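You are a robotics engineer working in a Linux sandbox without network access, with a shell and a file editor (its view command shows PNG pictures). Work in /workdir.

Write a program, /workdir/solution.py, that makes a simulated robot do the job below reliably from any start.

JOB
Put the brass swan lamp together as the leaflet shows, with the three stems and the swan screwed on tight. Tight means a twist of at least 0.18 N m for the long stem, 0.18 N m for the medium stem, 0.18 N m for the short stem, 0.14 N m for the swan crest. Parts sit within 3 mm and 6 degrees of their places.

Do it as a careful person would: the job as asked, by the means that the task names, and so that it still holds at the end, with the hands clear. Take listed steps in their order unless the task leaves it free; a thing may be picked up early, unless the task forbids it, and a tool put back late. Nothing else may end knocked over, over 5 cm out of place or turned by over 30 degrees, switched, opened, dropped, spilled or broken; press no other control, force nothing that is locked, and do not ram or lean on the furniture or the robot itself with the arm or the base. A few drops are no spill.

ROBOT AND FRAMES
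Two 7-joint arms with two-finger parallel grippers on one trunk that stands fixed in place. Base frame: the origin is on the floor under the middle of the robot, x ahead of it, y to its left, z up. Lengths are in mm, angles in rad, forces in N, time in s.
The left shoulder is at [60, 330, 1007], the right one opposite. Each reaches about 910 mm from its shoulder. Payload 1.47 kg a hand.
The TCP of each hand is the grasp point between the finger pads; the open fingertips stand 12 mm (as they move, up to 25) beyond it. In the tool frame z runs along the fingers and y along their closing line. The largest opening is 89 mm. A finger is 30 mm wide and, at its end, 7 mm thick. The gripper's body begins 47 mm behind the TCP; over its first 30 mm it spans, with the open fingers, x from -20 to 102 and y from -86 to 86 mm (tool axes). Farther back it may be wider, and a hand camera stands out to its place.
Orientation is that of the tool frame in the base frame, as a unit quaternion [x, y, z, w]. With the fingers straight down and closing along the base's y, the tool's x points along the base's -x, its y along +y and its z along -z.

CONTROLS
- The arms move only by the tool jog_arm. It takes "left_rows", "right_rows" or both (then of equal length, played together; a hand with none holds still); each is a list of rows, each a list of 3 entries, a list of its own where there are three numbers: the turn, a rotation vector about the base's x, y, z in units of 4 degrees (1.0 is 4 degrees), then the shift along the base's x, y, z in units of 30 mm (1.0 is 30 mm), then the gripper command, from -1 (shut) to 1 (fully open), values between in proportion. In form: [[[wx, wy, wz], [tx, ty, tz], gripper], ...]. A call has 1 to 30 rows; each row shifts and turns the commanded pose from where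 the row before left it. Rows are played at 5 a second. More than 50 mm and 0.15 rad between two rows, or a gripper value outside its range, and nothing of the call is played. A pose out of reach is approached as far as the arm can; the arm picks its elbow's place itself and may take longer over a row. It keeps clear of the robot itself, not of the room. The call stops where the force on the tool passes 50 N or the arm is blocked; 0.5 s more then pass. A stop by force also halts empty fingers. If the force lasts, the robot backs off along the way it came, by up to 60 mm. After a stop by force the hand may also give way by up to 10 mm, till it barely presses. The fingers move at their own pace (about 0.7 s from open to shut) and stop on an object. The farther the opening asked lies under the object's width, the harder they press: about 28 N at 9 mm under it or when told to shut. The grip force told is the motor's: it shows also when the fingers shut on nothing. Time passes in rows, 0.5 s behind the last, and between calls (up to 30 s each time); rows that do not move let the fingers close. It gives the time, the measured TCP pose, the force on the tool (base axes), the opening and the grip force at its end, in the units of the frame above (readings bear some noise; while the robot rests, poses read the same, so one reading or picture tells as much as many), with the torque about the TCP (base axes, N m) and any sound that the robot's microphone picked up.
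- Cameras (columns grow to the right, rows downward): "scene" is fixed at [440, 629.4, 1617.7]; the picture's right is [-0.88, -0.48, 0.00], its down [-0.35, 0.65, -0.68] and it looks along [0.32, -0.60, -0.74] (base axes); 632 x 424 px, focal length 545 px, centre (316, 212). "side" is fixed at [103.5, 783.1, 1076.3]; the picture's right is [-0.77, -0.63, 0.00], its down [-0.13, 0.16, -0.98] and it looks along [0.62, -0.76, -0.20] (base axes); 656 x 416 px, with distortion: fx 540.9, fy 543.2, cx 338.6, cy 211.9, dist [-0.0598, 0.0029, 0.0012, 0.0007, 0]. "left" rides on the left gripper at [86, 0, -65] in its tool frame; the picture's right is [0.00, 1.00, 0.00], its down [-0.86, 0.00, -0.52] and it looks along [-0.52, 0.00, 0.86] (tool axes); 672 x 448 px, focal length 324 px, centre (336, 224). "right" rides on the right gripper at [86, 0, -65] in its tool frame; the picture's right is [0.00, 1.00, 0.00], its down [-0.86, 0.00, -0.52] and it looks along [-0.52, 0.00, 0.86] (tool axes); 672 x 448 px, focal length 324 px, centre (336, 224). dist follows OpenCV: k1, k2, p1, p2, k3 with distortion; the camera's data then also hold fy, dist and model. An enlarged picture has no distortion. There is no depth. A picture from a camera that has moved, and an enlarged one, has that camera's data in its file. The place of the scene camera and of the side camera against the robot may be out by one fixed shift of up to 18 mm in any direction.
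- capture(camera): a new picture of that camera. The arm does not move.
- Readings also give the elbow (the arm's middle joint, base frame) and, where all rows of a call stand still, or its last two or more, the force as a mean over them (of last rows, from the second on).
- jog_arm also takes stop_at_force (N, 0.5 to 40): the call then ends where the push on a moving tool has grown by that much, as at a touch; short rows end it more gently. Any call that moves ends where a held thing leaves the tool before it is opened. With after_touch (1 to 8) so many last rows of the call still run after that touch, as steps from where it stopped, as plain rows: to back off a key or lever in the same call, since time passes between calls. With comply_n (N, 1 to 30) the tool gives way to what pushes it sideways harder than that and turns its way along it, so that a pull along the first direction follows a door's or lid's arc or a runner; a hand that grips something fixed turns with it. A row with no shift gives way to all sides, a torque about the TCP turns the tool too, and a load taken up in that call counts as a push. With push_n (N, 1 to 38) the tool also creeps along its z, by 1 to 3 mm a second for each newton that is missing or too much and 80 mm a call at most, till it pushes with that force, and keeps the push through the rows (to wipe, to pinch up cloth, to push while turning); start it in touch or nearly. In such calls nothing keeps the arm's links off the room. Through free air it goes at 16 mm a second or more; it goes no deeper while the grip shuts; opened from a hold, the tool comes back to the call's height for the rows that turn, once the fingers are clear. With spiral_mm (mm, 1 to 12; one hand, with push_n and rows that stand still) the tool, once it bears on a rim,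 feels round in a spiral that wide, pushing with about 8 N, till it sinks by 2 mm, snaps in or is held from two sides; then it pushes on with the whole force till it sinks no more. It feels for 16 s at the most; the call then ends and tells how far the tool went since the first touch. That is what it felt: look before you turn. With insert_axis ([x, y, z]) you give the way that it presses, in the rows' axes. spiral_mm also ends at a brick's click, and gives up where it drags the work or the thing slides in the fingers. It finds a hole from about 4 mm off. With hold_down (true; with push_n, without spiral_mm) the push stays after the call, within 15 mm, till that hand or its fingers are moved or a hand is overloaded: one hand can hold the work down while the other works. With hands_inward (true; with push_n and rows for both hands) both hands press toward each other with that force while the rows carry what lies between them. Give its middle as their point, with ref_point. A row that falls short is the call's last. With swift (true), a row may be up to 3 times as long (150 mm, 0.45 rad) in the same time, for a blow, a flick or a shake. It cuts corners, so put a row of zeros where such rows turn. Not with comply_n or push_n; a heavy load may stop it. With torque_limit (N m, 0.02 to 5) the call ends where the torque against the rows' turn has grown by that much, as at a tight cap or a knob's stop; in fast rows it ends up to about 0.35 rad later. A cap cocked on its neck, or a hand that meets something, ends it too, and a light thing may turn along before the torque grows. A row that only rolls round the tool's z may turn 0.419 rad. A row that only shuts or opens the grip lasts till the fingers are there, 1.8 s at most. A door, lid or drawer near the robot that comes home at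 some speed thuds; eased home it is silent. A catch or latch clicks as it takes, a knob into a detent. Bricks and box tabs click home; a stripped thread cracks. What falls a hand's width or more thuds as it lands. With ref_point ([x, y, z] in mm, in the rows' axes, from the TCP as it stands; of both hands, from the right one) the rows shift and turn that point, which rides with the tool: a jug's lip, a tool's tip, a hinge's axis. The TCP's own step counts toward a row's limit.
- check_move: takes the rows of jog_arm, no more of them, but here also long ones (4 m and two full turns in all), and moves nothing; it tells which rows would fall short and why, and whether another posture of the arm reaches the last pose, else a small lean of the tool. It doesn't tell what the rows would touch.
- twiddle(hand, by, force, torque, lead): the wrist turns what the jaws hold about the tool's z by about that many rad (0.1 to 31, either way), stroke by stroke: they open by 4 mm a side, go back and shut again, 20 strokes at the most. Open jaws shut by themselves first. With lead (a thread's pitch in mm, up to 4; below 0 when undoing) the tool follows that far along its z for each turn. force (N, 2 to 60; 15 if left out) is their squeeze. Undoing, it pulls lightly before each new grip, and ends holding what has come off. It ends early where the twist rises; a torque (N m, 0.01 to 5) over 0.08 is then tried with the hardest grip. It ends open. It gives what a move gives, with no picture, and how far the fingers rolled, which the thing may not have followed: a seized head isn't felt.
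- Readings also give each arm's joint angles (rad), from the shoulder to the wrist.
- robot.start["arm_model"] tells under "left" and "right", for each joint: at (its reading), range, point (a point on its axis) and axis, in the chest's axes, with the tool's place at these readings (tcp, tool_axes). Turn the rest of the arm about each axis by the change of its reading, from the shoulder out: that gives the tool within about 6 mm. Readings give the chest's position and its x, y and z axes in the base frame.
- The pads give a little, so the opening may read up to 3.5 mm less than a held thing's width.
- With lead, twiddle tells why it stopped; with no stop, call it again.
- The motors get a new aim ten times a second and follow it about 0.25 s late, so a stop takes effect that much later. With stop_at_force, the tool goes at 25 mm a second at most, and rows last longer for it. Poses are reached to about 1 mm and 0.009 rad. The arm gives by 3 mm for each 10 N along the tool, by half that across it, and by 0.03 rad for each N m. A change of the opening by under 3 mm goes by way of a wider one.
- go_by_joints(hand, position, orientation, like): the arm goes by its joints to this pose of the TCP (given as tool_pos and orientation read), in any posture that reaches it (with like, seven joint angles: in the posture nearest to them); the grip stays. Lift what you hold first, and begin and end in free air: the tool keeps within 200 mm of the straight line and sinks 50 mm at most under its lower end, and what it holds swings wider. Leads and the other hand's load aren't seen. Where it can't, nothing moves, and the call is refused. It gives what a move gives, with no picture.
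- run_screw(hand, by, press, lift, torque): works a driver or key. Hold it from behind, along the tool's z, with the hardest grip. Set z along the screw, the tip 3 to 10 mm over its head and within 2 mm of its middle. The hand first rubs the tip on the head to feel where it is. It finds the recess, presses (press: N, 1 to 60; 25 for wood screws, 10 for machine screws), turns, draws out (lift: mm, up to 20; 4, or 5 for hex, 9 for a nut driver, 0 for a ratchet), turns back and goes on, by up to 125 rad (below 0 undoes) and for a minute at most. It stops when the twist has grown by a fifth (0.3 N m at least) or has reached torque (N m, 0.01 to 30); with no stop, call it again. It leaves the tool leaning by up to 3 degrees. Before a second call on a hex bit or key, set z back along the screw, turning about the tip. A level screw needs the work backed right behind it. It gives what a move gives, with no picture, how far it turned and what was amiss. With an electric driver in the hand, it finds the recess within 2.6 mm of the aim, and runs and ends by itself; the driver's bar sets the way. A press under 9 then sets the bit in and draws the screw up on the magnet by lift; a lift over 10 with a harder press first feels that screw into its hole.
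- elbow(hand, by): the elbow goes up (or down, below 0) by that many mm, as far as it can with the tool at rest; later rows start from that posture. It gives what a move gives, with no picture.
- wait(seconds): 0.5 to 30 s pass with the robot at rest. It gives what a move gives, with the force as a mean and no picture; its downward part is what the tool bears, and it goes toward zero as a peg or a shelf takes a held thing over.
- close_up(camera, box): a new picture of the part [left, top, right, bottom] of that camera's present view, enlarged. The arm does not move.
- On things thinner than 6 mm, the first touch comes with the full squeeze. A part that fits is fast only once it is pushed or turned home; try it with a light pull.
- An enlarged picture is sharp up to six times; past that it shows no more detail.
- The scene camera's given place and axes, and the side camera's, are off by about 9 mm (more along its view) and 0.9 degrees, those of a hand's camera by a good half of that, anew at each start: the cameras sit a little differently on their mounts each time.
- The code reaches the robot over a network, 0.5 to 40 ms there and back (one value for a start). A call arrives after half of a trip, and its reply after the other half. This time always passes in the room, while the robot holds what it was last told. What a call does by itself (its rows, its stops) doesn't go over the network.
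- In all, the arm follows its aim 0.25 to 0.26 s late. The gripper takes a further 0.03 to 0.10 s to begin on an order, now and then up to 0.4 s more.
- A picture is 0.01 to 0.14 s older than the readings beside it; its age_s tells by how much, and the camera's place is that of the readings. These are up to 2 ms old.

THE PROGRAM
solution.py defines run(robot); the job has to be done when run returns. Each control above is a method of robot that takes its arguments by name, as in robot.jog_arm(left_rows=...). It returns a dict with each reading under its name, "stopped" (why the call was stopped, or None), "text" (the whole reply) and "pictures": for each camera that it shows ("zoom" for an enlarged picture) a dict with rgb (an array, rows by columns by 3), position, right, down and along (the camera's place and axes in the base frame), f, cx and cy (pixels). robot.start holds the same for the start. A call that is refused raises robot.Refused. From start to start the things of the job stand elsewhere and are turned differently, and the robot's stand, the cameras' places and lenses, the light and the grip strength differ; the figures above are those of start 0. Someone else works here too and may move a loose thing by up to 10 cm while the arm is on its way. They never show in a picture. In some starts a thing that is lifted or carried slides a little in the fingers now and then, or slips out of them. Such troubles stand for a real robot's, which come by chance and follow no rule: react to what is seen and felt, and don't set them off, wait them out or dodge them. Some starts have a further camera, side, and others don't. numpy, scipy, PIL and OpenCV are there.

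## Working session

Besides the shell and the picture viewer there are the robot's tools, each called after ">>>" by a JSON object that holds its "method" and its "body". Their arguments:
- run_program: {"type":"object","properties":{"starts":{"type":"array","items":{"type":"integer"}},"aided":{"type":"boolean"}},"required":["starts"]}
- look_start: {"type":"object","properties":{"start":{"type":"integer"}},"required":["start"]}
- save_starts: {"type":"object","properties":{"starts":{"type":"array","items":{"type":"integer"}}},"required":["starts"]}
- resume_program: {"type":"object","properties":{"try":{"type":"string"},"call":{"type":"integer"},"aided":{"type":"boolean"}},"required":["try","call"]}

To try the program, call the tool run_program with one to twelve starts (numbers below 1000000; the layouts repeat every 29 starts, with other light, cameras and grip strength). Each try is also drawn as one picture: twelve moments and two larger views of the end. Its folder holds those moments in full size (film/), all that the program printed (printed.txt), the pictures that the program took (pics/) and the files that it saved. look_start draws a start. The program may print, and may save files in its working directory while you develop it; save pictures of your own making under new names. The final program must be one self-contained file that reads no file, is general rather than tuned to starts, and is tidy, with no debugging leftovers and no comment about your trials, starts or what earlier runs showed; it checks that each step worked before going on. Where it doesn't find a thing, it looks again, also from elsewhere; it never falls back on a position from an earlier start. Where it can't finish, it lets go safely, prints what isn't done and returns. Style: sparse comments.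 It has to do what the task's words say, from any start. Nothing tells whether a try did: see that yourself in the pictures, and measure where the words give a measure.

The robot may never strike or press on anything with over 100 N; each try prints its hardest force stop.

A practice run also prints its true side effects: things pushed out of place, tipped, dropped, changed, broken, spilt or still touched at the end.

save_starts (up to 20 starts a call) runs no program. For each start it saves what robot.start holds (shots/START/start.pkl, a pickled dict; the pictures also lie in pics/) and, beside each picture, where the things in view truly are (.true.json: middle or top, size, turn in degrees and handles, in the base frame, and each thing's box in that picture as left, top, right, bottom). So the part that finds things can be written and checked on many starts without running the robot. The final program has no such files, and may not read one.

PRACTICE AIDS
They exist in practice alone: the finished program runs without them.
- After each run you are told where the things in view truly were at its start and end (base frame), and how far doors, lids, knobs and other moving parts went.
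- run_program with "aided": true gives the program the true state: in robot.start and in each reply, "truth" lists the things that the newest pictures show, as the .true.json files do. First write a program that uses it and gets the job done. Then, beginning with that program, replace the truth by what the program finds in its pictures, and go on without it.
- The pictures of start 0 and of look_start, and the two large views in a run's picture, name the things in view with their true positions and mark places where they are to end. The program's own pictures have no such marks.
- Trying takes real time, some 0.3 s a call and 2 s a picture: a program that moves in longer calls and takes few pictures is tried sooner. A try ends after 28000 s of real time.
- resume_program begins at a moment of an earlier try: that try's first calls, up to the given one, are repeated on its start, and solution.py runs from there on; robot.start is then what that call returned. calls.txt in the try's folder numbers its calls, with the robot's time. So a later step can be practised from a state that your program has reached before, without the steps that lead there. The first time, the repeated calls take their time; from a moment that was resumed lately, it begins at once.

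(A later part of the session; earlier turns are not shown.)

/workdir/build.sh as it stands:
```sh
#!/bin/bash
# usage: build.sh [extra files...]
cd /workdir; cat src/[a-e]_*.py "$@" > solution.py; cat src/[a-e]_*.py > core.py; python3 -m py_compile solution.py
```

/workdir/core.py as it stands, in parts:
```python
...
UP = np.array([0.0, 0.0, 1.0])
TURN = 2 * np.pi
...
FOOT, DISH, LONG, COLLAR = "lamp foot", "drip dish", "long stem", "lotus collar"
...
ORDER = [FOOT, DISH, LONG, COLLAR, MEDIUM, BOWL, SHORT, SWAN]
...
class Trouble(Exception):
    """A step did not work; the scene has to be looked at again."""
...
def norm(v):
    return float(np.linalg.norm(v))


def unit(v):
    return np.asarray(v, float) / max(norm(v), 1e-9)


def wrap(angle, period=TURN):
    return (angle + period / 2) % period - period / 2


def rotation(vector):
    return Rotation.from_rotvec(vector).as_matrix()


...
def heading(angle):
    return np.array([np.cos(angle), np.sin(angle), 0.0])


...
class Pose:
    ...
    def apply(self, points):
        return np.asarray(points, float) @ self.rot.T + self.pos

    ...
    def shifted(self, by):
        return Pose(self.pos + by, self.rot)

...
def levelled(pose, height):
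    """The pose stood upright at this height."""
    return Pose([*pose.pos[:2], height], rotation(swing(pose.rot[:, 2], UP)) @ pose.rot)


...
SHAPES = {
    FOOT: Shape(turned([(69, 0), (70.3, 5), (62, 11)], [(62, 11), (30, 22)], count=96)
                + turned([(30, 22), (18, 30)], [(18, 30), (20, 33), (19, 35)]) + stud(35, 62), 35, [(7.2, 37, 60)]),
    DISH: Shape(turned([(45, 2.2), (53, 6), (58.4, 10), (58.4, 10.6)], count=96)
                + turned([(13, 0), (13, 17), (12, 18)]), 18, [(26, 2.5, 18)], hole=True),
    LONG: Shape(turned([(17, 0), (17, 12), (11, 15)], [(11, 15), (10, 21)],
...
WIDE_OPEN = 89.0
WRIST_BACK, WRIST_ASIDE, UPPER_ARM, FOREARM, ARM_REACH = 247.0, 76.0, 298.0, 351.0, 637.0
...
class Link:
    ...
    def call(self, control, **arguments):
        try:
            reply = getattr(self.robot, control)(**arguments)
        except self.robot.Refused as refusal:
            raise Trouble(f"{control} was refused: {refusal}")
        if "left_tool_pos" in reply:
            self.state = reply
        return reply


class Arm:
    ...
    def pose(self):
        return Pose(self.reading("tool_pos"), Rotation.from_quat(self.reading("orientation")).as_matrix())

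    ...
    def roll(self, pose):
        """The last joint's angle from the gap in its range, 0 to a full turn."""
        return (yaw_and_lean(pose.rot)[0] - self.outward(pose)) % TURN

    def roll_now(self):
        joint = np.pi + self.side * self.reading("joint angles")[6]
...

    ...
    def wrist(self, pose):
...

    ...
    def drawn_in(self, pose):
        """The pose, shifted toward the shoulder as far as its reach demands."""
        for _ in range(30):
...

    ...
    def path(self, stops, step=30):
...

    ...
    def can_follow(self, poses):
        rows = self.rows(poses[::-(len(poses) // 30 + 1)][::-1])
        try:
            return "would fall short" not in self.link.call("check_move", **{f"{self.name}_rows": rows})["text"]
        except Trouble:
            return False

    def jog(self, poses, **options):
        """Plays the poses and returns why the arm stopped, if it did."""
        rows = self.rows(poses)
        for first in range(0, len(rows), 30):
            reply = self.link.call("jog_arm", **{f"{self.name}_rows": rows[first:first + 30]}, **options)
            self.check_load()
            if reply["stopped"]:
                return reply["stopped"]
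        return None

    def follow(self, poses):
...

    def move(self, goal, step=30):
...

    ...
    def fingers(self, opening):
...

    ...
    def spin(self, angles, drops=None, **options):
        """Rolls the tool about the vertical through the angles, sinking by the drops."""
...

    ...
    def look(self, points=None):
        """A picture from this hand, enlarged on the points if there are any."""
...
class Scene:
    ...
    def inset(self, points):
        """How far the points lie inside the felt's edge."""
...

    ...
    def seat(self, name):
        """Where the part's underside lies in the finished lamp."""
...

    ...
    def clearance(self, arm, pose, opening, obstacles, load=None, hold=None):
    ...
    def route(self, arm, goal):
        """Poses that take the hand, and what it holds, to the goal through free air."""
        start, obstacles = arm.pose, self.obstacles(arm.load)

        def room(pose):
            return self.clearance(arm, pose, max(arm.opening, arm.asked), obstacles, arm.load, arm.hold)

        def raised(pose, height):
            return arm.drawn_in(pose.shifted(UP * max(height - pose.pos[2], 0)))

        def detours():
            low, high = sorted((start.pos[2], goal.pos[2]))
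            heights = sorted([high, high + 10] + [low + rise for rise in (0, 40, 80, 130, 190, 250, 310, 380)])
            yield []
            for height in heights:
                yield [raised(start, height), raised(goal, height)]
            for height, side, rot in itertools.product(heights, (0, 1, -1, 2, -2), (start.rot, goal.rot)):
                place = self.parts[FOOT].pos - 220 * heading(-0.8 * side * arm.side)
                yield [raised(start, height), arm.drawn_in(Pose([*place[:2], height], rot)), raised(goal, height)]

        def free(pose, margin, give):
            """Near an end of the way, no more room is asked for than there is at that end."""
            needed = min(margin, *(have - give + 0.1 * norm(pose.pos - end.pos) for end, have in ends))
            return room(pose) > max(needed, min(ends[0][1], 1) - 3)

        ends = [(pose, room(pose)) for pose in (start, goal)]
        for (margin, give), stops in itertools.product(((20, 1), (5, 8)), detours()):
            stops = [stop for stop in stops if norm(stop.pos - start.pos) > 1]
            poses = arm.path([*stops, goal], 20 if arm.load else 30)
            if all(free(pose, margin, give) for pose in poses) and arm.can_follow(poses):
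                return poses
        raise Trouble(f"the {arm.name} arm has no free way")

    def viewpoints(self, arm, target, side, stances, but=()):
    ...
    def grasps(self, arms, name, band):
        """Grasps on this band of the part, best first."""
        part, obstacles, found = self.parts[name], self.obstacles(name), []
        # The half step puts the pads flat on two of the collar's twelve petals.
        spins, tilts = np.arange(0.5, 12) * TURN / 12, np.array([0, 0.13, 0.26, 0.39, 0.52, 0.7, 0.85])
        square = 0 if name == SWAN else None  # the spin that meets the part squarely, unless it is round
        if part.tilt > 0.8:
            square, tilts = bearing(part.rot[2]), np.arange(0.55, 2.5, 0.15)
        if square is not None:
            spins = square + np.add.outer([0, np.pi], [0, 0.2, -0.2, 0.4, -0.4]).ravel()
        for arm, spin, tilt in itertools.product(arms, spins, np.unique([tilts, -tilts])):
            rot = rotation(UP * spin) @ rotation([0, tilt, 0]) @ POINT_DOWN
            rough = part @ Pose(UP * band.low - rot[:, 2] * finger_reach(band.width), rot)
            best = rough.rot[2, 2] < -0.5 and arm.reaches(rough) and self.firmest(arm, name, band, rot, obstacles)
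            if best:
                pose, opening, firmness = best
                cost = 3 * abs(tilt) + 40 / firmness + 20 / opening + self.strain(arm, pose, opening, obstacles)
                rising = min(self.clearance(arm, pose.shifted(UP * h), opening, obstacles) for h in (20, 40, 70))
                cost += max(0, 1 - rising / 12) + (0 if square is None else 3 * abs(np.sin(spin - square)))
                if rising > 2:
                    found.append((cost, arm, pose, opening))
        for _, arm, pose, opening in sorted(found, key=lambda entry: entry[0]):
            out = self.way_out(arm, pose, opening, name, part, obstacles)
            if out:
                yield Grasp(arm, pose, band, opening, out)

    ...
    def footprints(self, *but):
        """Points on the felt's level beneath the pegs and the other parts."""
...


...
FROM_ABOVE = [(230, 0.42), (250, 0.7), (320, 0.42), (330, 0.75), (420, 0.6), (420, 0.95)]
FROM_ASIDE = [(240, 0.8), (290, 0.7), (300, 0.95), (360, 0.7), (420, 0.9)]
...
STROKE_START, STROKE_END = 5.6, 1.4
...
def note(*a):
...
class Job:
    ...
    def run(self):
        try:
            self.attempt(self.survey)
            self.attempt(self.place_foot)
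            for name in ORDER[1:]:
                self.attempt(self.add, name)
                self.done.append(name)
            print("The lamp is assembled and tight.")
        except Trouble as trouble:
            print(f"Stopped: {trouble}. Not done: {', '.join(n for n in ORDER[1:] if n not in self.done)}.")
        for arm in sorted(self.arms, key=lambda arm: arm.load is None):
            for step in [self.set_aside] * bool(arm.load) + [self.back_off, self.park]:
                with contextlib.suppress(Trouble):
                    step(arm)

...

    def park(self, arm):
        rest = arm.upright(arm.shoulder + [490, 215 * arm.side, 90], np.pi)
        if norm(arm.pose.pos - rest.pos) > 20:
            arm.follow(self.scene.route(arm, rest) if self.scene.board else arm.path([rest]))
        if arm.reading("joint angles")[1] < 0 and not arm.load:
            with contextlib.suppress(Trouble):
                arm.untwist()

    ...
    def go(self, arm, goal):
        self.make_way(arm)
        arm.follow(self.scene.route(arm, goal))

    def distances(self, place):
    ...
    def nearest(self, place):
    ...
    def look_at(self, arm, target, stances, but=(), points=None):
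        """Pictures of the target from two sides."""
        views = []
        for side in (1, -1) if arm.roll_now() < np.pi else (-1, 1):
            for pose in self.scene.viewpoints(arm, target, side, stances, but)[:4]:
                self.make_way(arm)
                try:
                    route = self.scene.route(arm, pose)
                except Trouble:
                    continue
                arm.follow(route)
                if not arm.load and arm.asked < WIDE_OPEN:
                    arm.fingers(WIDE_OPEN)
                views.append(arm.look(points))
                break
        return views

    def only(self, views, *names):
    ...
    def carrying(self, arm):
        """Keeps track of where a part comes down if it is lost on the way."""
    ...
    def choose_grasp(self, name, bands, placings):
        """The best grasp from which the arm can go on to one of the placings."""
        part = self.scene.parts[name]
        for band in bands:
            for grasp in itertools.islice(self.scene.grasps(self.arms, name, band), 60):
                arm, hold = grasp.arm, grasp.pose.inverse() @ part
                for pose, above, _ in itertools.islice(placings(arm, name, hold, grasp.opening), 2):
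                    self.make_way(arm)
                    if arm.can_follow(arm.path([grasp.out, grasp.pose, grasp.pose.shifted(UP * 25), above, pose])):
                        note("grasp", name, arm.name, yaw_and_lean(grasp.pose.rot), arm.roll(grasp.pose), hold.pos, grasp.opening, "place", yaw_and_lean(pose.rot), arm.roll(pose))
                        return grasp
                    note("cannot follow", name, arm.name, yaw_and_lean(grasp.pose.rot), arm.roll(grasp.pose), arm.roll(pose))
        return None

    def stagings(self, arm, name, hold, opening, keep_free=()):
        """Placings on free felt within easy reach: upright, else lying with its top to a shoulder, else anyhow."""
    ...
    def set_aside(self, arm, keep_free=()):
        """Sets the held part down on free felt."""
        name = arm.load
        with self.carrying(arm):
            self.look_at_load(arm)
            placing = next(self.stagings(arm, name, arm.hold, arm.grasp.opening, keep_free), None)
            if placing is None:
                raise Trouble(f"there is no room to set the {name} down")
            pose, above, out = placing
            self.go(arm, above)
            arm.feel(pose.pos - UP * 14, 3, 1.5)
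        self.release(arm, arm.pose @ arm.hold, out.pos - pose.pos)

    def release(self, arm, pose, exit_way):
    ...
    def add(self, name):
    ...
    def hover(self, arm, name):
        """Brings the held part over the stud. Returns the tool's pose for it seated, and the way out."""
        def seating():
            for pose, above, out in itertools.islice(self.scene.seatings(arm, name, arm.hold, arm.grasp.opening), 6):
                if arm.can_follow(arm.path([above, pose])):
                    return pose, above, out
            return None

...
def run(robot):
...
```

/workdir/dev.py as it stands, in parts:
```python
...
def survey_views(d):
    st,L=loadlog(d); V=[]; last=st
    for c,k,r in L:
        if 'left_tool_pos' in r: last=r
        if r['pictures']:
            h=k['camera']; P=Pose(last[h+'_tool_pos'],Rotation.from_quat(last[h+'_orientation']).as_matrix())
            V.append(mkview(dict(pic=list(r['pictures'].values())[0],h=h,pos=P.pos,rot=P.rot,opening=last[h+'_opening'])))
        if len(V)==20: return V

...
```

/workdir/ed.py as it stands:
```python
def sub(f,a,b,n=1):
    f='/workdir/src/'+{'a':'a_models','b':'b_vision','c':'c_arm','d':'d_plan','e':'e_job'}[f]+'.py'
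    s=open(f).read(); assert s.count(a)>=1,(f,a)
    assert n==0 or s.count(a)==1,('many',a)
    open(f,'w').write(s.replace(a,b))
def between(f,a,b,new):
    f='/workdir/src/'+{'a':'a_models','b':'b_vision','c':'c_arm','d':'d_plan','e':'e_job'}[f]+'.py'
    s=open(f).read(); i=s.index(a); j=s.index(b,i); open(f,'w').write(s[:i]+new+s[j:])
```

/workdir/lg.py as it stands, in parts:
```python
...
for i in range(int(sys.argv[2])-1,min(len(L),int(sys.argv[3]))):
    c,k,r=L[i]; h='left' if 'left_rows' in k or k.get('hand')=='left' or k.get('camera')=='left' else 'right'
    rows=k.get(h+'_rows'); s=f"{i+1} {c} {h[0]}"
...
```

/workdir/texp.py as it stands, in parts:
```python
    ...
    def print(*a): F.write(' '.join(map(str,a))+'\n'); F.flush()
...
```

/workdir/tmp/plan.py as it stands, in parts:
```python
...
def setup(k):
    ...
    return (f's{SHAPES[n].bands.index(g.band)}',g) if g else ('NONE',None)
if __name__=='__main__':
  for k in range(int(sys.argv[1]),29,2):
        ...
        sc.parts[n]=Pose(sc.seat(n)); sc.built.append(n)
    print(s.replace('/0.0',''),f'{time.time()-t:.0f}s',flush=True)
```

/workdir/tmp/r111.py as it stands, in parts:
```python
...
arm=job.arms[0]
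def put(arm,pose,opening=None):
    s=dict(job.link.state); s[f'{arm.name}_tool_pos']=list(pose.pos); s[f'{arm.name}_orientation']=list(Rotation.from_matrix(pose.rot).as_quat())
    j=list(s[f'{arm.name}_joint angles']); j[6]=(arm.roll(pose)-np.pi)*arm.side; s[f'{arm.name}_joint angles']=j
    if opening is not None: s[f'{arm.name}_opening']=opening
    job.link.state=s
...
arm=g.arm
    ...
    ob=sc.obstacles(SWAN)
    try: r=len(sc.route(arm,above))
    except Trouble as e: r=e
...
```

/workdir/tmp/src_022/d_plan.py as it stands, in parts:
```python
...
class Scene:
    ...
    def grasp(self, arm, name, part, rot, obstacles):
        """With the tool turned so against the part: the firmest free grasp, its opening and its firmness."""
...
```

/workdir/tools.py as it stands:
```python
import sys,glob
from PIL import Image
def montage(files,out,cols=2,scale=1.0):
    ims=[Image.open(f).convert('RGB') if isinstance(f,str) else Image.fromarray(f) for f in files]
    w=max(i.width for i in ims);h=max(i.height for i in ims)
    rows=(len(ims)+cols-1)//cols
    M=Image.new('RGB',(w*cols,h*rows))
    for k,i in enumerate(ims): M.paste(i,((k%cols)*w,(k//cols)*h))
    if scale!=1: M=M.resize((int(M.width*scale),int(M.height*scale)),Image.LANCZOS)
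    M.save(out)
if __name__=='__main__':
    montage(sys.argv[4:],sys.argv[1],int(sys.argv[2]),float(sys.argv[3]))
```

View /workdir/tmp/o.png

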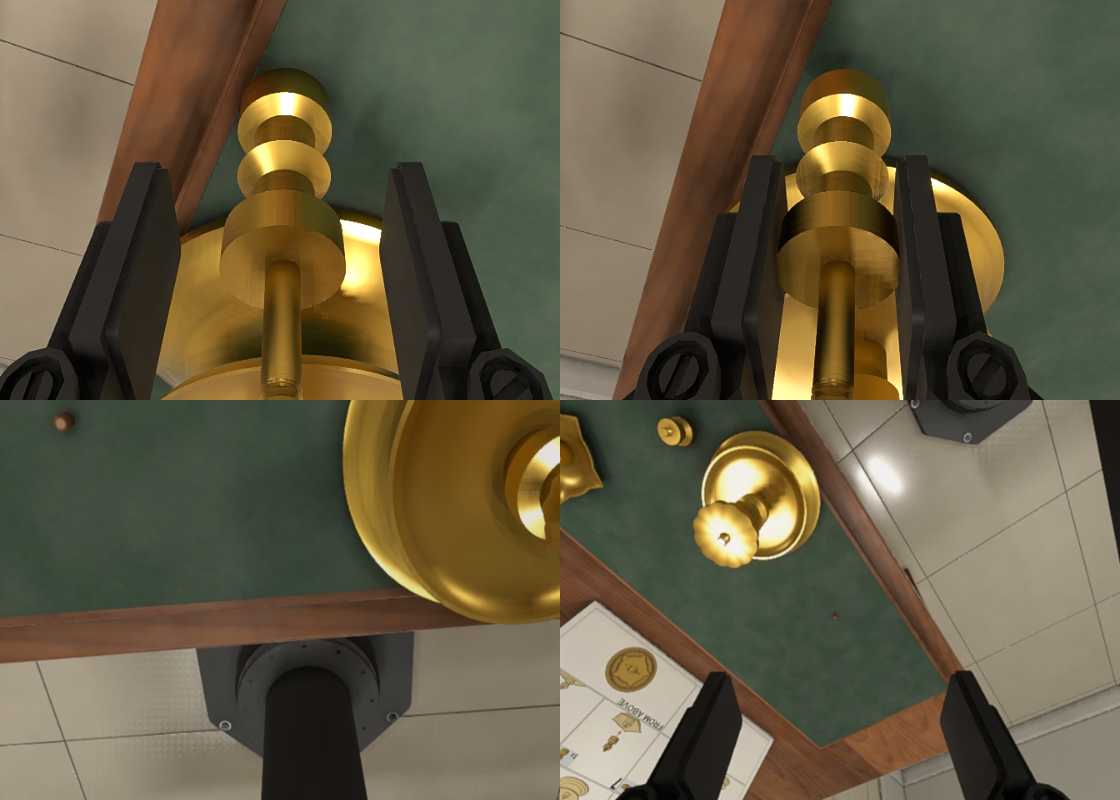

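```bash
cd /workdir && cp -r src tmp/src_027 && python3 - <<'E'
from ed import *
sub('d','''        """Poses that take the hand, and what it holds, to the goal through free air."""''','''        """Poses that take the hand, and what it holds, to the goal through free air, if there are any."""''')
sub('d','''        def detours():
''','''        def off_lamp(pose):
            return arm.drawn_in(pose.shifted(60 * unit((pose.pos - self.parts[FOOT].pos) * [1, 1, 0]) + UP * 20))

        def detours():
''')
sub('d','''            for height in heights:
                yield [raised(start, height), raised(goal, height)]
''','''            for first, last, height in itertools.product((start, off_lamp(start)), (goal, off_lamp(goal)), heights):
                yield [first, raised(first, height), raised(last, height), last]
''')
sub('d','''            stops = [stop for stop in stops if norm(stop.pos - start.pos) > 1]
''','''            stops = [stop for stop in stops if norm(stop.pos - start.pos) > 1 and stop is not goal]
''')
sub('d','''        raise Trouble(f"the {arm.name} arm has no free way")
''','''        return None
''')
sub('d','''                rising = min(self.clearance(arm, pose.shifted(UP * h), opening, obstacles) for h in (20, 40, 70))
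                cost += max(0, 1 - rising / 12) + (0 if square is None else 3 * abs(np.sin(spin - square)))
                if rising > 2:
''','''                rising = [self.clearance(arm, pose.shifted(UP * h), opening, obstacles) for h in (20, 40, 70, 110, 150)]
                cost += max(0, 1 - min(rising) / 12) + (0 if square is None else 3 * abs(np.sin(spin - square)))
                if min(rising[:3]) > 2:
''')
sub('e','''    def park(self, arm):
''','''    def steer(self, arm, goal):
        route = self.scene.route(arm, goal) if self.scene.board else arm.path([goal])
        if not route:
            raise Trouble(f"the {arm.name} arm has no free way")
        arm.follow(route)

    def park(self, arm):
''')
sub('e','''            arm.follow(self.scene.route(arm, rest) if self.scene.board else arm.path([rest]))
''','''            self.steer(arm, rest)
''')
sub('e','''        arm.follow(self.scene.route(arm, goal))
''','''        self.steer(arm, goal)
''')
sub('e','''                try:
                    route = self.scene.route(arm, pose)
                except Trouble:
                    continue
                arm.follow(route)
                if not arm.load and arm.asked < WIDE_OPEN:
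                    arm.fingers(WIDE_OPEN)
                views.append(arm.look(points))
                break
''','''                route = self.scene.route(arm, pose)
                if route:
                    arm.follow(route)
                    if not arm.load and arm.asked < WIDE_OPEN:
                        arm.fingers(WIDE_OPEN)
                    views.append(arm.look(points))
                    break
''')
sub('e','''                    if arm.can_follow(arm.path([grasp.out, grasp.pose, grasp.pose.shifted(UP * 25), above, pose])):
''','''                    stops = [grasp.out, grasp.pose, grasp.pose.shifted(UP * 25), above, pose]
                    if arm.can_follow(arm.path(stops)) and self.scene.route(arm, grasp.out):
''')
sub('e','''                if arm.can_follow(arm.path([above, pose])):
''','''                if arm.can_follow(arm.path([above, pose])) and self.scene.route(arm, above):
''')
sub('e','''            placing = next(self.stagings(arm, name, arm.hold, arm.grasp.opening, keep_free), None)
''','''            placings = itertools.islice(self.stagings(arm, name, arm.hold, arm.grasp.opening, keep_free), 6)
            placing = next((placing for placing in placings if self.scene.route(arm, placing[1])), None)
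''')
E
./build.sh t_log.py; sed -i 's/try: r=len(sc.route(arm,above))/try: r=len(sc.route(arm,above) or [])/' tmp/r111.py; ./py tmp/r111.py | head -5; nproc; grep -n "^def \|^class \|    def " src/b_vision.py
```

```text
left [503.   -52.   783.82] (0.5410520681182422, array([0., 0.])) 1.2526629633098578
0.0 [ 592.     66.   1057.82] 3.078705411713151 32 [26, 29, 29, 32, 42, 45, 55, 62, 63, 68, 77, 77, 77, 77, 94] 14.0
0.0 [ 592.     66.   1057.82] 3.3405047995123 34 [26, 29, 29, 32, 42, 45, 55, 62, 63, 68, 77, 77, 77, 77, 94] 14.0
0.0 [ 592.     66.   1057.82] 2.8169060239140014 30 [26, 29, 29, 32, 42, 45, 55, 62, 63, 68, 77, 77, 77, 77, 94] 14.0
0.2 [ 592.     66.   1057.82] 3.078705411713151 32 [26, 29, 29, 32, 39, 42, 52, 60, 60, 66, 73, 73, 73, 74, 94] 14.0
2
7:def camera_pose(picture):
12:def sample(image, pixels, outside=0.0):
18:def paint(canvas, pixels):
23:class Camera:
24:    def __init__(self, pose, lens):
29:    def depth(self, points):
32:    def project(self, points):
36:    def ray(self, pixel):
39:    def frames(self, points):
45:class View(Camera):
48:    def __init__(self, picture, hand, mount, solids):
62:    def remount(self, mount):
66:    def without(self, solids):
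71:    def cover(self, solids, grow):
80:def outline(view, pieces, count=220):
106:def hole_outline(view, rim):
113:def find_edges(view, points, normals, reach, hole=False):
139:class Edges:
142:    def __init__(self, view, shape, pose, reach):
151:    def slopes(self, pivot):
155:def solve(edges, slopes, prior, drift):
169:def nudge(pose, shape, change):
174:def fit(views, shape, guess, reaches=(5, 3, 2, 1.2, 0.8), slack=(20, 20, 20, 0.3, 0.3, 0.5), axes=np.eye(3)):
193:def calibrate(views, mounts, poses, reaches):
222:class Blob:
225:    def __init__(self, view, contour):
232:    def size(self, point):
237:    def miss(self, point):
240:    def compare(self, pieces):
252:def find_blobs(view):
267:def crossing(blobs, rays):
272:def group_blobs(blobs, tolerance):
291:def resting_ways(name):
301:def guesses(blobs, names):
320:def detect(views, names, rough=False):
```

```bash
cd /workdir && cat > tmp/sim.py <<'E'
"""offline whole-job logic test: ideal arms, ideal vision, random moved and dropped parts"""
from dev import *
import core, io, contextlib, tmp.plan as P
exec(open('core.py').read(),core.__dict__)   # undo the stubs of tmp.plan
from core import *
class Fake:
    Refused=type('Refused',(Exception,),{})
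    def __init__(s): s.start=P.st; s.s={k:v for k,v in P.st.items() if k!='pictures'}; s.s.update(stopped=None,text=''); s.n=0
    def check_move(s,**k):
        (key,rows),=k.items(); h=key[:-5]; arm=s.job.arms[h=='right']; p=arm.pose
        for w,t,g in rows:
            p=Pose(p.pos+30*np.array(t),rotation(np.radians(4*np.array(w)))@p.rot)
            if norm(arm.wrist(p)-arm.shoulder)>ARM_REACH+8: return dict(text='would fall short')
        return dict(text='')
    def wait(s,**k): return s.s
    def go_by_joints(s,hand,**k):
        s.s=dict(s.s); j=list(s.s[hand+'_joint angles']); j[0]=0; j[1]=.4; s.s[hand+'_joint angles']=j; return s.s
    def jog_arm(s,**k):
        s.n+=1; h='left' if 'left_rows' in k else 'right'; arm=s.job.arms[h=='right']; p=arm.pose; roll=arm.roll_now(); s.s=dict(s.s)
        for w,t,g in k[h+'_rows']:
            p=Pose(p.pos+30*np.array(t),rotation(np.radians(4*np.array(w)))@p.rot); roll+=wrap(arm.roll(p)-roll)
            if arm.load and s.job.maybe_drop(arm,p): s.s[h+'_opening']=0; break
        else:
            if g>-1 : s.s[h+'_opening']=(g+1)/2*89
        s.s[h+'_tool_pos']=list(p.pos); s.s[h+'_orientation']=list(Rotation.from_matrix(p.rot).as_quat())
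        j=list(s.s[h+'_joint angles']); j[6]=(roll-np.pi)*arm.side; s.s[h+'_joint angles']=j
        return s.s
def grip(a,name,width): a.fingers(0); a.link.state[a.name+'_opening']=width
Arm.grip=grip; Arm.look=lambda a,points=None: 1; Arm.tighten=lambda a,w: 0.35
class Sim(Job):
    def free_pose(s,n,near,r,lying):
        sc=s.scene; taken=sc.footprints(n)
        for _ in range(200):
            xy=near[:2]+heading(s.rng.uniform(0,7))[:2]*s.rng.uniform(20,r)
            p=P.lay(n,xy,s.rng.uniform(0,TURN),lying); p=Pose(p.pos,p.rot); c=p.apply(SHAPES[n].cloud)[::5,:2]
            if sc.inset(np.r_[xy,758])>10 and np.linalg.norm(c[:,None]-taken[None,:,:2],axis=2).min()>5: return p
    def maybe_drop(s,arm,p):
        if s.rng.random()<0.004:
            q=s.free_pose(arm.load,p.pos,150,SHAPES[arm.load].screwed)
            if q: s.pending[arm.load]=q; s.log.append(('drop',arm.load,q.pos.round())); return True
    def survey(s):
        for a in s.arms: s.park(a)
    def locate(s,n):
        for _ in range(2):
            m=s.scene.parts[n].apply(SHAPES[n].middle); v=s.look_at(s.nearest(m),m,FROM_ABOVE,[n])
            if len(v)<2: s.log.append(('views',n,len(v)))
            if n not in s.pending: return
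            s.scene.parts[n]=s.pending.pop(n)
    def inspect_lamp(s,arm,unsure=None):
        sc=s.scene; top=sc.built[-1]; t=sc.parts[top].pos if top!=FOOT else sc.parts[FOOT].pos+UP*30
        v=s.look_at(arm,t,FROM_ASIDE,sc.built)
        if len(v)<2: s.log.append(('lampviews',top,len(v)))
    def look_at_load(s,arm): return True
    def confirm_lamp(s,arm): pass
    def confirm(s,arm,n):
        if n not in s.scene.built and arm.exit is None and s.rng.random()<0.25:
            q=s.free_pose(n,s.scene.parts[n].pos,100,False)
            if q: s.pending[n]=q; s.log.append(('moved',n,q.pos.round())); raise Trouble('moved')
    def put_on(s,arm,name):
        with s.carrying(arm):
            seated,ex=s.hover(arm,name); arm.move(seated)
        s.scene.built.append(name); s.release(arm,Pose((seated@arm.hold).pos,levelled(arm.pose@arm.hold,0).rot),ex)
    def check_seated(s,n): s.inspect_lamp(s.nearest(s.scene.seat(n))); return (s.scene.parts[n].pos-s.scene.seat(n))[2]
    def stroke(s,arm,n):
        a=s.rng.uniform(0.05,arm.roll_now()-STROKE_END+0.06); h=(s.scene.parts[n].pos-s.scene.seat(n))[2]
        arm.spin(-np.linspace(0,a,20)[1:],np.linspace(0,h,20)[1:]); s.scene.parts[n].pos=s.scene.seat(n); return True
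def one(seed,verbose=False):
    k=seed%29; R=Fake(); job=Sim(R); R.job=job; job.link.state=R.s; old=P.setup(k).scene; sc=job.scene
    sc.parts={n:Pose(p.pos,p.rot) for n,p in old.parts.items()}; sc.board=Pose(old.board.pos,old.board.rot); sc.half,sc.pegs,sc.fixed=old.half,old.pegs,old.fixed
    job.rng=np.random.default_rng(seed); job.pending={}; job.log=[]; out=io.StringIO(); t=time.time()
    with contextlib.redirect_stdout(out): job.run()
    lines=[l for l in out.getvalue().splitlines() if 'moved.' not in l and 'slipped' not in l]
    odd=[l for l in job.log if 'views' in l[0]]
    ok=lines==['The lamp is assembled and tight.']
    print(seed,k,'ok' if ok else (lines,job.log[-2:],'lamp',sc.parts[FOOT].pos.round()),odd or '',f'{time.time()-t:.0f}s',len(job.log),flush=True)
    return job
if __name__=='__main__':
    for seed in range(*map(int,sys.argv[1:])): one(seed)
E
(timeout 500 ./py tmp/sim.py 0 1000 2 > tmp/s0.txt 2>&1 & timeout 500 ./py tmp/sim.py 1 1000 2 > tmp/s1.txt 2>&1; wait); cat tmp/s0.txt tmp/s1.txt | cut -c1-600
```

```text
0 0 ok  138s 10
2 2 ok  98s 4
4 4 ok  81s 0
6 6 ok  163s 5
1 1 ok  102s 1
3 3 ok  141s 8
5 5 ok  135s 7
```

```bash
cd /workdir && mkdir -p tmp/simcopy && (timeout 3400 ./py tmp/sim.py 8 1000 2 > tmp/s0.txt 2>&1 &) ; (timeout 3400 ./py tmp/sim.py 7 1000 2 > tmp/s1.txt 2>&1 &) ; sleep 5; cat src/b_vision.py
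```

```text
# ---------------------------------------------------------------- vision

GLOW = 0.3  # pixels by which bright brass looks wider than it is


def camera_pose(picture):
    axes = np.array([picture["right"], picture["down"], picture["along"]], float).T
    return Pose(picture["position"], Rotation.from_matrix(axes).as_matrix())


def sample(image, pixels, outside=0.0):
    grid = np.clip(pixels, -9999, 9999).astype(np.float32).reshape(-1, pixels.shape[-2], 2)
    values = cv2.remap(image, grid, None, cv2.INTER_LINEAR, borderValue=outside)
    return values.reshape(pixels.shape[:-1] + image.shape[2:])


def paint(canvas, pixels):
    hull = cv2.convexHull(np.round(np.clip(pixels, -2e4, 2e4) * 16).astype(np.int32))
    cv2.fillConvexPoly(canvas, hull, 1, shift=4)


class Camera:
    def __init__(self, pose, lens):
        self.pose, self.f = pose, lens["f"]
        self.centre = np.array([lens["cx"], lens["cy"]]) - 0.5
        self.size = np.array(lens["rgb"].shape[1::-1])

    def depth(self, points):
        return np.maximum((points - self.pose.pos) @ self.pose.rot[:, 2], 5.0)

    def project(self, points):
        local = (points - self.pose.pos) @ self.pose.rot
        return self.centre + self.f * local[..., :2] / np.maximum(local[..., 2:], 5.0)

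    def ray(self, pixel):
        return unit(self.pose.rot @ np.r_[(pixel - self.centre) / self.f, 1])

    def frames(self, points):
        """Whether any of the points is in the picture."""
        pixels = self.project(points)
        return bool(np.any((self.depth(points) > 20) & ((pixels > 0) & (pixels < self.size)).all(axis=-1)))


class View(Camera):
    """A picture with its colours sorted and the robot's own solids blanked out."""

    def __init__(self, picture, hand, mount, solids):
        self.given, self.hand, self.solids = camera_pose(picture), hand, solids
        super().__init__(self.given, picture)
        self.rgb = cv2.GaussianBlur(np.float32(picture["rgb"]), (0, 0), 0.6)
        red, green, blue = np.moveaxis(np.log(self.rgb + 4), 2, 0)
        warm, yellow = red - green, green - blue
        lit = np.clip((self.rgb[..., 1] - 12) / 12, 0, 1)
        glint = np.clip((self.rgb[..., 0] / max(self.rgb[..., 0].max(), 240) - 0.84) / 0.13, 0, 1)
        score = np.minimum(yellow - 1.1 * warm - 0.2, yellow - 0.42 + 0.7 * np.clip(warm + 0.1, 0, 0.2))
        self.brass = np.clip(0.5 + (score + 0.5 * glint) / 0.2, 0, 1) * lit
        self.felt = np.float32((warm < -0.04) & (yellow < 0.42))
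        self.wood = np.float32((warm > 0.2) & (score < -0.05))
        self.remount(mount)

    def remount(self, mount):
        self.pose = self.given @ mount
        self.open = 1 - self.cover(self.solids, 2 + self.f / 150)

    def without(self, solids):
        view = copy.copy(self)
        view.open = self.open * (1 - self.cover(solids, 2))
        return view

    def cover(self, solids, grow):
        canvas = np.zeros(self.rgb.shape[:2], np.uint8)
        for solid in solids:
            ahead = solid[self.depth(solid) > 10]
            if len(ahead):
                paint(canvas, self.project(ahead))
        return np.float32(cv2.dilate(canvas, np.ones((2 * int(grow) + 1,) * 2, np.uint8)))


def outline(view, pieces, count=220):
    """Points on the silhouette of convex pieces, with outward normals in the picture."""
    flat = [view.project(piece) for piece in pieces]
    every = np.vstack(flat)
    low, extent = every.min(0), np.ptp(every, axis=0).max()
    scale = 380 / extent
    canvas = np.zeros((400, 400), np.uint8)
    points, normals = [], []
    for piece, pixels in zip(pieces, flat):
        paint(canvas, (pixels - low) * scale + 10)
        hull = cv2.convexHull(np.float32(pixels), returnPoints=False)[:, 0]
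        after = np.append(hull[1:], hull[0])
        edges = pixels[after] - pixels[hull]
        lengths = np.hypot(edges[:, 0], edges[:, 1]) + 1e-9
        ends = np.cumsum(lengths)
        marks = np.arange(0.0, ends[-1], 3.2 * extent / count)
        k = np.searchsorted(ends, marks)
        back = ((ends[k] - marks) / lengths[k])[:, None]
        points.append(piece[hull[k]] * back + piece[after[k]] * (1 - back))
        normals.append(edges[k, ::-1] * [1, -1] / lengths[k, None])
    points, normals = np.vstack(points), np.vstack(normals)
    probe = np.clip(np.round((view.project(points) - low) * scale + 10 + 2.2 * normals), 0, 399).astype(int)
    outer = canvas[probe[:, 1], probe[:, 0]] == 0
    return points[outer], normals[outer]


def hole_outline(view, rim):
    pixels = view.project(rim)
    along = np.roll(pixels, -1, 0) - np.roll(pixels, 1, 0)
    normals = along[:, ::-1] * [1, -1] / (np.hypot(along[:, 0], along[:, 1])[:, None] + 1e-9)
    return rim, normals * np.sign(np.sum(normals * (pixels - pixels.mean(0))))


def find_edges(view, points, normals, reach, hole=False):
    """For the points in sight: themselves, their normals in space, the way (mm) to an edge, its strength."""
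    pixels = view.project(points)
    seen = sample(view.open, pixels) > 0.99
    points, normals, pixels = points[seen], normals[seen], pixels[seen]
    if len(points) == 0:
        return points, points, np.zeros(0), np.zeros(0)
    per_mm = view.f / view.depth(points)
    step = np.maximum(reach * per_mm / 12, 0.4)
    ticks = np.arange(-16, 17)
    tracks = pixels[:, None] + normals[:, None] * (step[:, None] * ticks)[..., None]
    colours = sample(view.rgb, tracks)
    level = -np.log(colours[..., 1] + 12) if hole else sample(view.brass, tracks)
    sums = np.cumsum(level, axis=1)
    drop = (2 * sums[:, 4:-4] - level[:, 4:-4] - sums[:, :-8] + level[:, :-8] - sums[:, 8:]) / 4
    clear = sample(view.open, tracks) > 0.99
    drop *= clear[:, :-8] & clear[:, 8:]
    rows = np.arange(len(points))[:, None]
    best = np.argmax(drop * (1 - 0.5 * (ticks[4:-4] / 12) ** 2), axis=1)[:, None]
    near = best + 4 + np.arange(-3, 4)
    slope = np.sum((colours[rows, near + 1] - colours[rows, near - 1]) ** 2, axis=2) ** 1.5 + 1e-6
    way = (np.sum(slope * ticks[near], axis=1) / slope.sum(1) * step + (GLOW if hole else -GLOW)) / per_mm
    tangent = -np.sum(normals * (pixels - view.centre), axis=1) / view.f
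    return points, np.c_[normals, tangent] @ view.pose.rot.T, way, np.clip(drop[rows, best][:, 0] * 3 - 0.6, 0, 1)


class Edges:
    """How far a shape's outline lies from the edges in one view."""

    def __init__(self, view, shape, pose, reach):
        self.view, self.reach = view, reach
        self.grain = float(view.depth(pose.apply(shape.middle))) / view.f
        solids = shape.solids(pose)
        found = [find_edges(view, *outline(view, list(filter(view.frames, solids)) or solids), reach)]
        if shape.hole is not None and reach < 2.5 and self.grain < 0.5:
            found.append(find_edges(view, *hole_outline(view, pose.apply(shape.hole)), reach, hole=True))
        self.points, self.normals, self.way, self.strength = (np.concatenate(column) for column in zip(*found))

    def slopes(self, pivot):
        return np.c_[self.normals, np.cross(self.points - pivot, self.normals)]


def solve(edges, slopes, prior, drift):
    """Robust least squares. Returns the change and which edges then agree."""
    slopes, reach = np.vstack(slopes), edges[0].reach
    way, strength = np.concatenate([e.way for e in edges]), np.concatenate([e.strength for e in edges])
    grains = np.concatenate([np.full(len(e.way), e.grain) for e in edges])
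    change = np.zeros(len(drift))
    for softness in (0.8, 0.4, 0.2, 0.15):
        spread = np.maximum(softness * reach, 0.5 * grains)
        trust = strength / (1 + ((way - slopes @ change) / spread) ** 2)
        weighted = slopes.T * trust / (0.5 + grains + reach / 4) ** 2
        change = np.linalg.solve(weighted @ slopes + prior, weighted @ way - prior @ drift)
    return change, (np.abs(way - slopes @ change) < 0.4 + 0.6 * grains) & (strength > 0.3)


def nudge(pose, shape, change):
    rot = rotation(change[3:]) @ pose.rot
    return Pose(pose.apply(shape.middle) + change[:3] - rot @ shape.middle, rot)


def fit(views, shape, guess, reaches=(5, 3, 2, 1.2, 0.8), slack=(20, 20, 20, 0.3, 0.3, 0.5), axes=np.eye(3)):
    """Fits a shape's outline to the views. Returns its pose and the share of the outline found.

    slack is how far the pose may differ from the guess, along and about the axes.
    """
    pose, support = guess, 0.0
    stiffness = np.kron(np.eye(2), axes.T) / np.array(slack)[:, None]
    views = [view for view in views if view.frames(guess.apply(shape.cloud))]
    for reach in reaches:
        pivot = pose.apply(shape.middle)
        edges = [Edges(view, shape, pose, reach) for view in views]
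        if sum(len(e.way) for e in edges) < 25:
            return guess, 0.0
        drift = np.r_[pivot - guess.apply(shape.middle), rotvec(pose.rot @ guess.rot.T)]
        change, agree = solve(edges, [e.slopes(pivot) for e in edges], stiffness.T @ stiffness, drift)
        pose, support = nudge(pose, shape, change), float(agree.mean())
    return pose, support


def calibrate(views, mounts, poses, reaches):
    """Adjusts the cameras' mounts together with parts that stand upright on one level."""
    names = list(poses)
    size = 15 + 3 * len(names)  # the mounts, the level, the parts' places and yaws, each camera's glow
    prior = np.diag(1 / np.array([5, 5, 5, 0.01, 0.01, 0.01] * 2 + [20] + [20, 20, 0.3] * len(names) + [0.2] * 2) ** 2)
    for reach in reaches:
        edges, slopes = [], []
        for (k, name), view in itertools.product(enumerate(names), views):
            pivot = poses[name].apply(SHAPES[name].middle)
            if view.frames(pivot):
                edges.append(Edges(view, SHAPES[name], poses[name], reach))
                rows = np.zeros((len(edges[-1].way), size))
                rows[:, [13 + 3 * k, 14 + 3 * k, 12, 15 + 3 * k]] = edges[-1].slopes(pivot)[:, [0, 1, 2, 5]]
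                first = 6 * HANDS.index(view.hand)
                rows[:, first:first + 6] = -edges[-1].slopes(view.pose.pos) @ np.kron(np.eye(2), view.pose.rot)
                rows[:, HANDS.index(view.hand) - 2] = edges[-1].grain
                slopes.append(rows)
        drift = np.zeros(size)
        drift[:12] = np.ravel([(mounts[hand].pos, rotvec(mounts[hand].rot)) for hand in HANDS])
        change, agree = solve(edges, slopes, prior, drift)
        for hand, step in zip(HANDS, change[:12].reshape(2, 6)):
            mounts[hand] = mounts[hand] @ Pose(step[:3], rotation(step[3:]))
        for name, (x, y, yaw) in zip(names, change[13:-2].reshape(-1, 3)):
            poses[name] = nudge(poses[name], SHAPES[name], np.array([x, y, change[12], 0, 0, yaw]))
        for view in views:
            view.remount(mounts[view.hand])
    return float(agree.mean())


class Blob:
    """A patch of brass in a view."""

    def __init__(self, view, contour):
        self.view, self.contour = view, contour[:, 0]
        moments = cv2.moments(contour)
        self.area = moments["m00"]
        self.centre = np.array([moments["m10"], moments["m01"]]) / self.area
        self.ray = view.ray(self.centre)

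    def size(self, point):
        """The diameter of a disc that would look as large at this point."""
        slant = self.ray @ self.view.pose.rot[:, 2]
        return 2 * np.sqrt(self.area * slant / np.pi) * self.view.depth(point) / self.view.f

    def miss(self, point):
        return norm(np.cross(point - self.view.pose.pos, self.ray))

    def compare(self, pieces):
        """The overlap with a silhouette laid middle on middle, and the shift in pixels that this takes."""
        scale = 30 / np.sqrt(self.area)
        model, patch = np.zeros((2, 128, 128), np.uint8)
        for piece in pieces:
            paint(model, (self.view.project(piece) - self.centre) * scale + 64)
        moments = cv2.moments(model)
        middle = np.array([moments["m10"], moments["m01"]]) / max(moments["m00"], 1)
        cv2.fillPoly(patch, [np.int32(((self.contour - self.centre) * scale + middle) * 16)], 1, shift=4)
        return np.count_nonzero(model & patch) / np.count_nonzero(model | patch), (64 - middle) / scale


def find_blobs(view):
    """Patches of brass on felt or wood."""
    mask = cv2.morphologyEx(np.uint8(view.brass * view.open > 0.5), cv2.MORPH_CLOSE, np.ones((3, 3), np.uint8))
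    mask = cv2.morphologyEx(mask, cv2.MORPH_OPEN, cv2.getStructuringElement(cv2.MORPH_CROSS, (3, 3)))
    blobs = []
    for contour in cv2.findContours(mask, cv2.RETR_EXTERNAL, cv2.CHAIN_APPROX_NONE)[0]:
        if cv2.contourArea(contour) > 120:
            blob = Blob(view, contour)
            spokes = blob.contour - blob.centre
            fringe = blob.contour + 5 * spokes / (np.linalg.norm(spokes, axis=1, keepdims=True) + 1e-6)
            if sample(view.open, fringe).mean() > 0.65 and sample(view.felt + view.wood, fringe).mean() > 0.25:
                blobs.append(blob)
    return blobs


def crossing(blobs, rays):
    across = [np.eye(3) - np.outer(ray, ray) for ray in rays]
    return np.linalg.solve(sum(across) + 1e-9 * np.eye(3), sum(a @ b.view.pose.pos for a, b in zip(across, blobs)))


def group_blobs(blobs, tolerance):
    """Groups of blobs from different views whose rays meet near the table."""
    groups = []
    for a, b in itertools.combinations(blobs, 2):
        if a.view is b.view or a.ray @ b.ray > 0.98:
            continue
        point = crossing([a, b], [a.ray, b.ray])
        if a.miss(point) < tolerance and 650 < point[2] < 900 and 0.7 < a.size(point) / b.size(point) < 1.4:
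            near = [c for c in blobs if c.miss(point) < tolerance and 0.65 < c.size(point) / a.size(point) < 1.5]
            groups.append((sum(1.5 - c.miss(point) / tolerance for c in near), near))
    taken, chosen = set(), []
    for _, near in sorted(groups, key=lambda group: -group[0]):
        fresh = [blob for blob in near if blob not in taken]
        if len(fresh) > 1 and 2 * len(fresh) > len(near):
            taken.update(fresh)
            chosen.append(sorted(fresh, key=lambda blob: -blob.area)[:5])
    return chosen


def resting_ways(name):
    period, count = {SWAN: (TURN, 16), BOWL: (TURN / 5, 6), COLLAR: (TURN / 12, 3)}.get(name, (TURN, 1))
    ways = [rotation(UP * period * k / count) for k in range(count)]
    if SHAPES[name].screwed:
        droop, rolls = (0.2, (-np.pi / 2, np.pi / 2)) if name == SWAN else (0.03, (0.0,))
        ways += [rotation(UP * TURN * k / 20) @ rotation([0, np.pi / 2 + droop, 0]) @ rotation(UP * roll)
                 for k in range(20) for roll in rolls]
    return ways


def guesses(blobs, names):
    """(likeness, name, pose) for each part and way of resting that might explain the blobs, best first."""
    point = crossing(blobs, [blob.ray for blob in blobs])
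    size = np.median([blob.size(point) for blob in blobs])
    found = []
    for name in names:
        shape = SHAPES[name]
        if 0.9 * shape.radius < size < max(2.5 * shape.radius, 0.9 * shape.height):
            for rot in resting_ways(name):
                pose = Pose(point - rot @ shape.middle, rot)
                pieces = shape.solids(pose)
                overlaps, shifts = zip(*(blob.compare(pieces) for blob in blobs))
                best = np.argsort(overlaps)[::-1][:max(2, len(blobs) - 1)]
                rays = [blobs[k].view.ray(blobs[k].view.project(point) + shifts[k]) for k in best]
                middle = crossing([blobs[k] for k in best], rays)
                found.append((float(np.mean([overlaps[k] for k in best])), name, pose.shifted(middle - point)))
    return sorted(found, key=lambda guess: -guess[0])


def detect(views, names, rough=False):
    """The poses of those of the named parts that the views show. rough is for uncalibrated cameras."""
    blobs = [blob for view in views for blob in find_blobs(view)]
    scored = []
    for spot, group in enumerate(group_blobs(blobs, 18 if rough else 11)):
        for likeness, name, pose in guesses(group, names)[:5]:
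            support = 1.0
            if not rough and likeness > 0.55:
                pose, support = fit(views, SHAPES[name], pose, (9, 6, 4, 2.5, 1.5))
            if likeness > (0.75 if rough else 0.55) and support > 0.5:
                scored.append((likeness + support, spot, name, pose))
    found, used = {}, set()
    for _, spot, name, pose in sorted(scored, key=lambda entry: -entry[0]):
        if name not in found and spot not in used and all(norm(pose.pos - p.pos) > 20 for p in found.values()):
            found[name] = pose
            used.add(spot)
    return found
```

```bash
cd /workdir && cat > t_shift.py <<'E'

# ---- development: the believed lamp place is put off, as if someone had moved the lamp
_add = Job.add; _once = set()
def _add2(self, name):
    rng = np.random.default_rng(int(abs(self.link.robot.start["left_tool_pos"][0]) * 10))
    steps = [str(s) for s in rng.choice(ORDER[1:], 2, replace=False)]
    if name in steps and name not in _once:
        _once.add(name); d = heading(rng.uniform(0, 7) + len(_once) * 2) * rng.uniform(40, 100)
        note("INJECT", name, d, self.scene.parts[FOOT].pos)
        for n in self.scene.built: self.scene.parts[n] = self.scene.parts[n].shifted(d)
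    return _add(self, name)
Job.add = _add2
E
cp core.py tmp/core_keep.py; cat src/[a-e]_*.py t_log.py t_shift.py > solution.py; python3 -m py_compile solution.py
```

```text
(no output)
```

>>> {"method": "run_program", "body": {"starts": [111,113,114,115], "aided": true}}

```text
start 111: the program ran to its end; ended at 1377 s after 928 calls; force stops 0; side effects: none; picture: runs/028_start111/film.png
truly, at the start (base frame, mm): lamp foot middle [625.0, 64.0, 789.0], turned 90.0 degrees; drip dish middle [676.0, 211.0, 767.0], turned -89.0 degrees; lotus collar middle [540.0, 299.0, 764.0], turned -89.0 degrees; five-spout oil bowl middle [676.0, -159.0, 769.0], turned -89.0 degrees; long stem middle [468.0, 101.0, 806.0], turned 125.0 degrees; medium stem middle [618.0, -277.0, 801.0], turned -75.0 degrees; short stem middle [493.0, 7.0, 779.0], turned 161.0 degrees; swan crest middle [775.0, -28.0, 785.0], turned -149.0 degrees; green felt board middle [614.0, 30.0, 753.0], turned -89.0 degrees
truly, at the end (base frame, mm): lamp foot middle [591.0, 71.0, 789.0], turned 87.0 degrees; drip dish middle [592.0, 71.0, 802.0], turned -76.0 degrees; lotus collar middle [592.0, 71.0, 892.0], turned -103.0 degrees; five-spout oil bowl middle [586.0, 72.0, 964.0], turned -94.0 degrees; long stem middle [591.0, 71.0, 859.0], turned 118.0 degrees; medium stem middle [591.0, 71.0, 941.0], turned -104.0 degrees; short stem middle [591.0, 71.0, 996.0], turned 5.0 degrees; swan crest middle [593.0, 71.0, 1036.0], turned 167.0 degrees
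Trying again: the lamp was no longer where it had been.
Trying again: the lamp was no longer where it had been.
Trying again: the oil bowl sat badly in the fingers.
The lamp is assembled and tight.

start 113: the program ran to its end; ended at 1297 s after 887 calls; force stops 0; side effects: none; picture: runs/028_start113/film.png
truly, at the start (base frame, mm): lamp foot middle [586.0, 3.0, 789.0], turned 73.0 degrees; drip dish middle [730.0, 219.0, 767.0], turned -89.0 degrees; lotus collar middle [594.0, 308.0, 764.0], turned -89.0 degrees; five-spout oil bowl middle [728.0, -151.0, 769.0], turned -89.0 degrees; long stem middle [533.0, 326.0, 806.0], turned 50.0 degrees; medium stem middle [512.0, 151.0, 801.0], turned 115.0 degrees; short stem middle [647.0, -209.0, 779.0], turned 130.0 degrees; swan crest middle [670.0, -324.0, 785.0], turned -64.0 degrees; green felt board middle [667.0, 39.0, 753.0], turned -89.0 degrees
truly, at the end (base frame, mm): lamp foot middle [575.0, 33.0, 789.0], turned 72.0 degrees; drip dish middle [575.0, 34.0, 802.0], turned -113.0 degrees; lotus collar middle [576.0, 33.0, 892.0], turned -118.0 degrees; five-spout oil bowl middle [570.0, 31.0, 964.0], turned -78.0 degrees; long stem middle [575.0, 33.0, 859.0], turned 12.0 degrees; medium stem middle [575.0, 33.0, 941.0], turned 43.0 degrees; short stem middle [575.0, 33.0, 996.0], turned 143.0 degrees; swan crest middle [574.0, 32.0, 1036.0], turned 24.0 degrees
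Trying again: the lamp was no longer where it had been.
Trying again: the lamp was no longer where it had been.
The lamp is assembled and tight.

start 114: the program ran to its end; ended at 1138 s after 739 calls; force stops 0; side effects: none; picture: runs/028_start114/film.png
truly, at the start (base frame, mm): lamp foot middle [494.0, 9.0, 789.0], turned 23.0 degrees; drip dish middle [660.0, 266.0, 767.0], turned -91.0 degrees; lotus collar middle [526.0, 357.0, 764.0], turned -91.0 degrees; five-spout oil bowl middle [652.0, -104.0, 769.0], turned -91.0 degrees; long stem middle [602.0, 385.0, 806.0], turned 108.0 degrees; medium stem middle [741.0, 7.0, 801.0], turned -84.0 degrees; short stem middle [635.0, 123.0, 779.0], turned 155.0 degrees; swan crest middle [442.0, -230.0, 785.0], turned -127.0 degrees; green felt board middle [594.0, 87.0, 753.0], turned -91.0 degrees
truly, at the end (base frame, mm): lamp foot middle [495.0, 9.0, 789.0], turned 23.0 degrees; drip dish middle [495.0, 9.0, 802.0], turned -112.0 degrees; lotus collar middle [495.0, 9.0, 892.0], turned -141.0 degrees; five-spout oil bowl middle [490.0, 11.0, 964.0], turned -106.0 degrees; long stem middle [495.0, 9.0, 859.0], turned 42.0 degrees; medium stem middle [495.0, 9.0, 941.0], turned -116.0 degrees; short stem middle [495.0, 9.0, 996.0], turned 172.0 degrees; swan crest middle [496.0, 10.0, 1036.0], turned -140.0 degrees
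Trying again: the lamp was no longer where it had been.
Trying again: the lamp was no longer where it had been.
Trying again: the short stem is no longer where it was.
The lamp is assembled and tight.

start 115: the program ran to its end; ended at 3349 s after 1959 calls; force stops 0; side effects: none; picture: runs/028_start115/film.png
truly, at the start (base frame, mm): lamp foot middle [645.0, 49.0, 789.0], turned -117.0 degrees; drip dish middle [679.0, 248.0, 767.0], turned -89.0 degrees; lotus collar middle [543.0, 336.0, 764.0], turned -89.0 degrees; five-spout oil bowl middle [679.0, -122.0, 769.0], turned -89.0 degrees; long stem middle [569.0, 280.0, 806.0], turned 9.0 degrees; medium stem middle [582.0, 198.0, 801.0], turned 114.0 degrees; short stem middle [511.0, -8.0, 779.0], turned 169.0 degrees; swan crest middle [468.0, -154.0, 785.0], turned 160.0 degrees; green felt board middle [617.0, 67.0, 753.0], turned -89.0 degrees
truly, at the end (base frame, mm): lamp foot middle [521.0, 97.0, 789.0], turned -118.0 degrees; drip dish middle [520.0, 97.0, 802.0], turned -77.0 degrees; lotus collar middle [469.0, -2.0, 782.0], turned -123.0 degrees; five-spout oil bowl middle [679.0, -122.0, 769.0], turned -89.0 degrees; long stem middle [521.0, 97.0, 859.0], turned -2.0 degrees; medium stem middle [582.0, 198.0, 801.0], turned 114.0 degrees; short stem middle [511.0, -8.0, 779.0], turned 169.0 degrees; swan crest middle [468.0, -154.0, 785.0], turned 160.0 degrees
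Trying again: the lamp was no longer where it had been.
Trying again: the lotus collar slipped out of the fingers.
Trying again: the lotus collar is nowhere in sight.
Trying again: the lotus collar is nowhere in sight.
Trying again: the lotus collar is nowhere in sight.
Trying again: the lotus collar is nowhere in sight.
Trying again: the lotus collar is nowhere in sight.
Stopped: the lotus collar is nowhere in sight. Not done: lotus collar, medium stem, oil bowl, short stem, swan crest.
```

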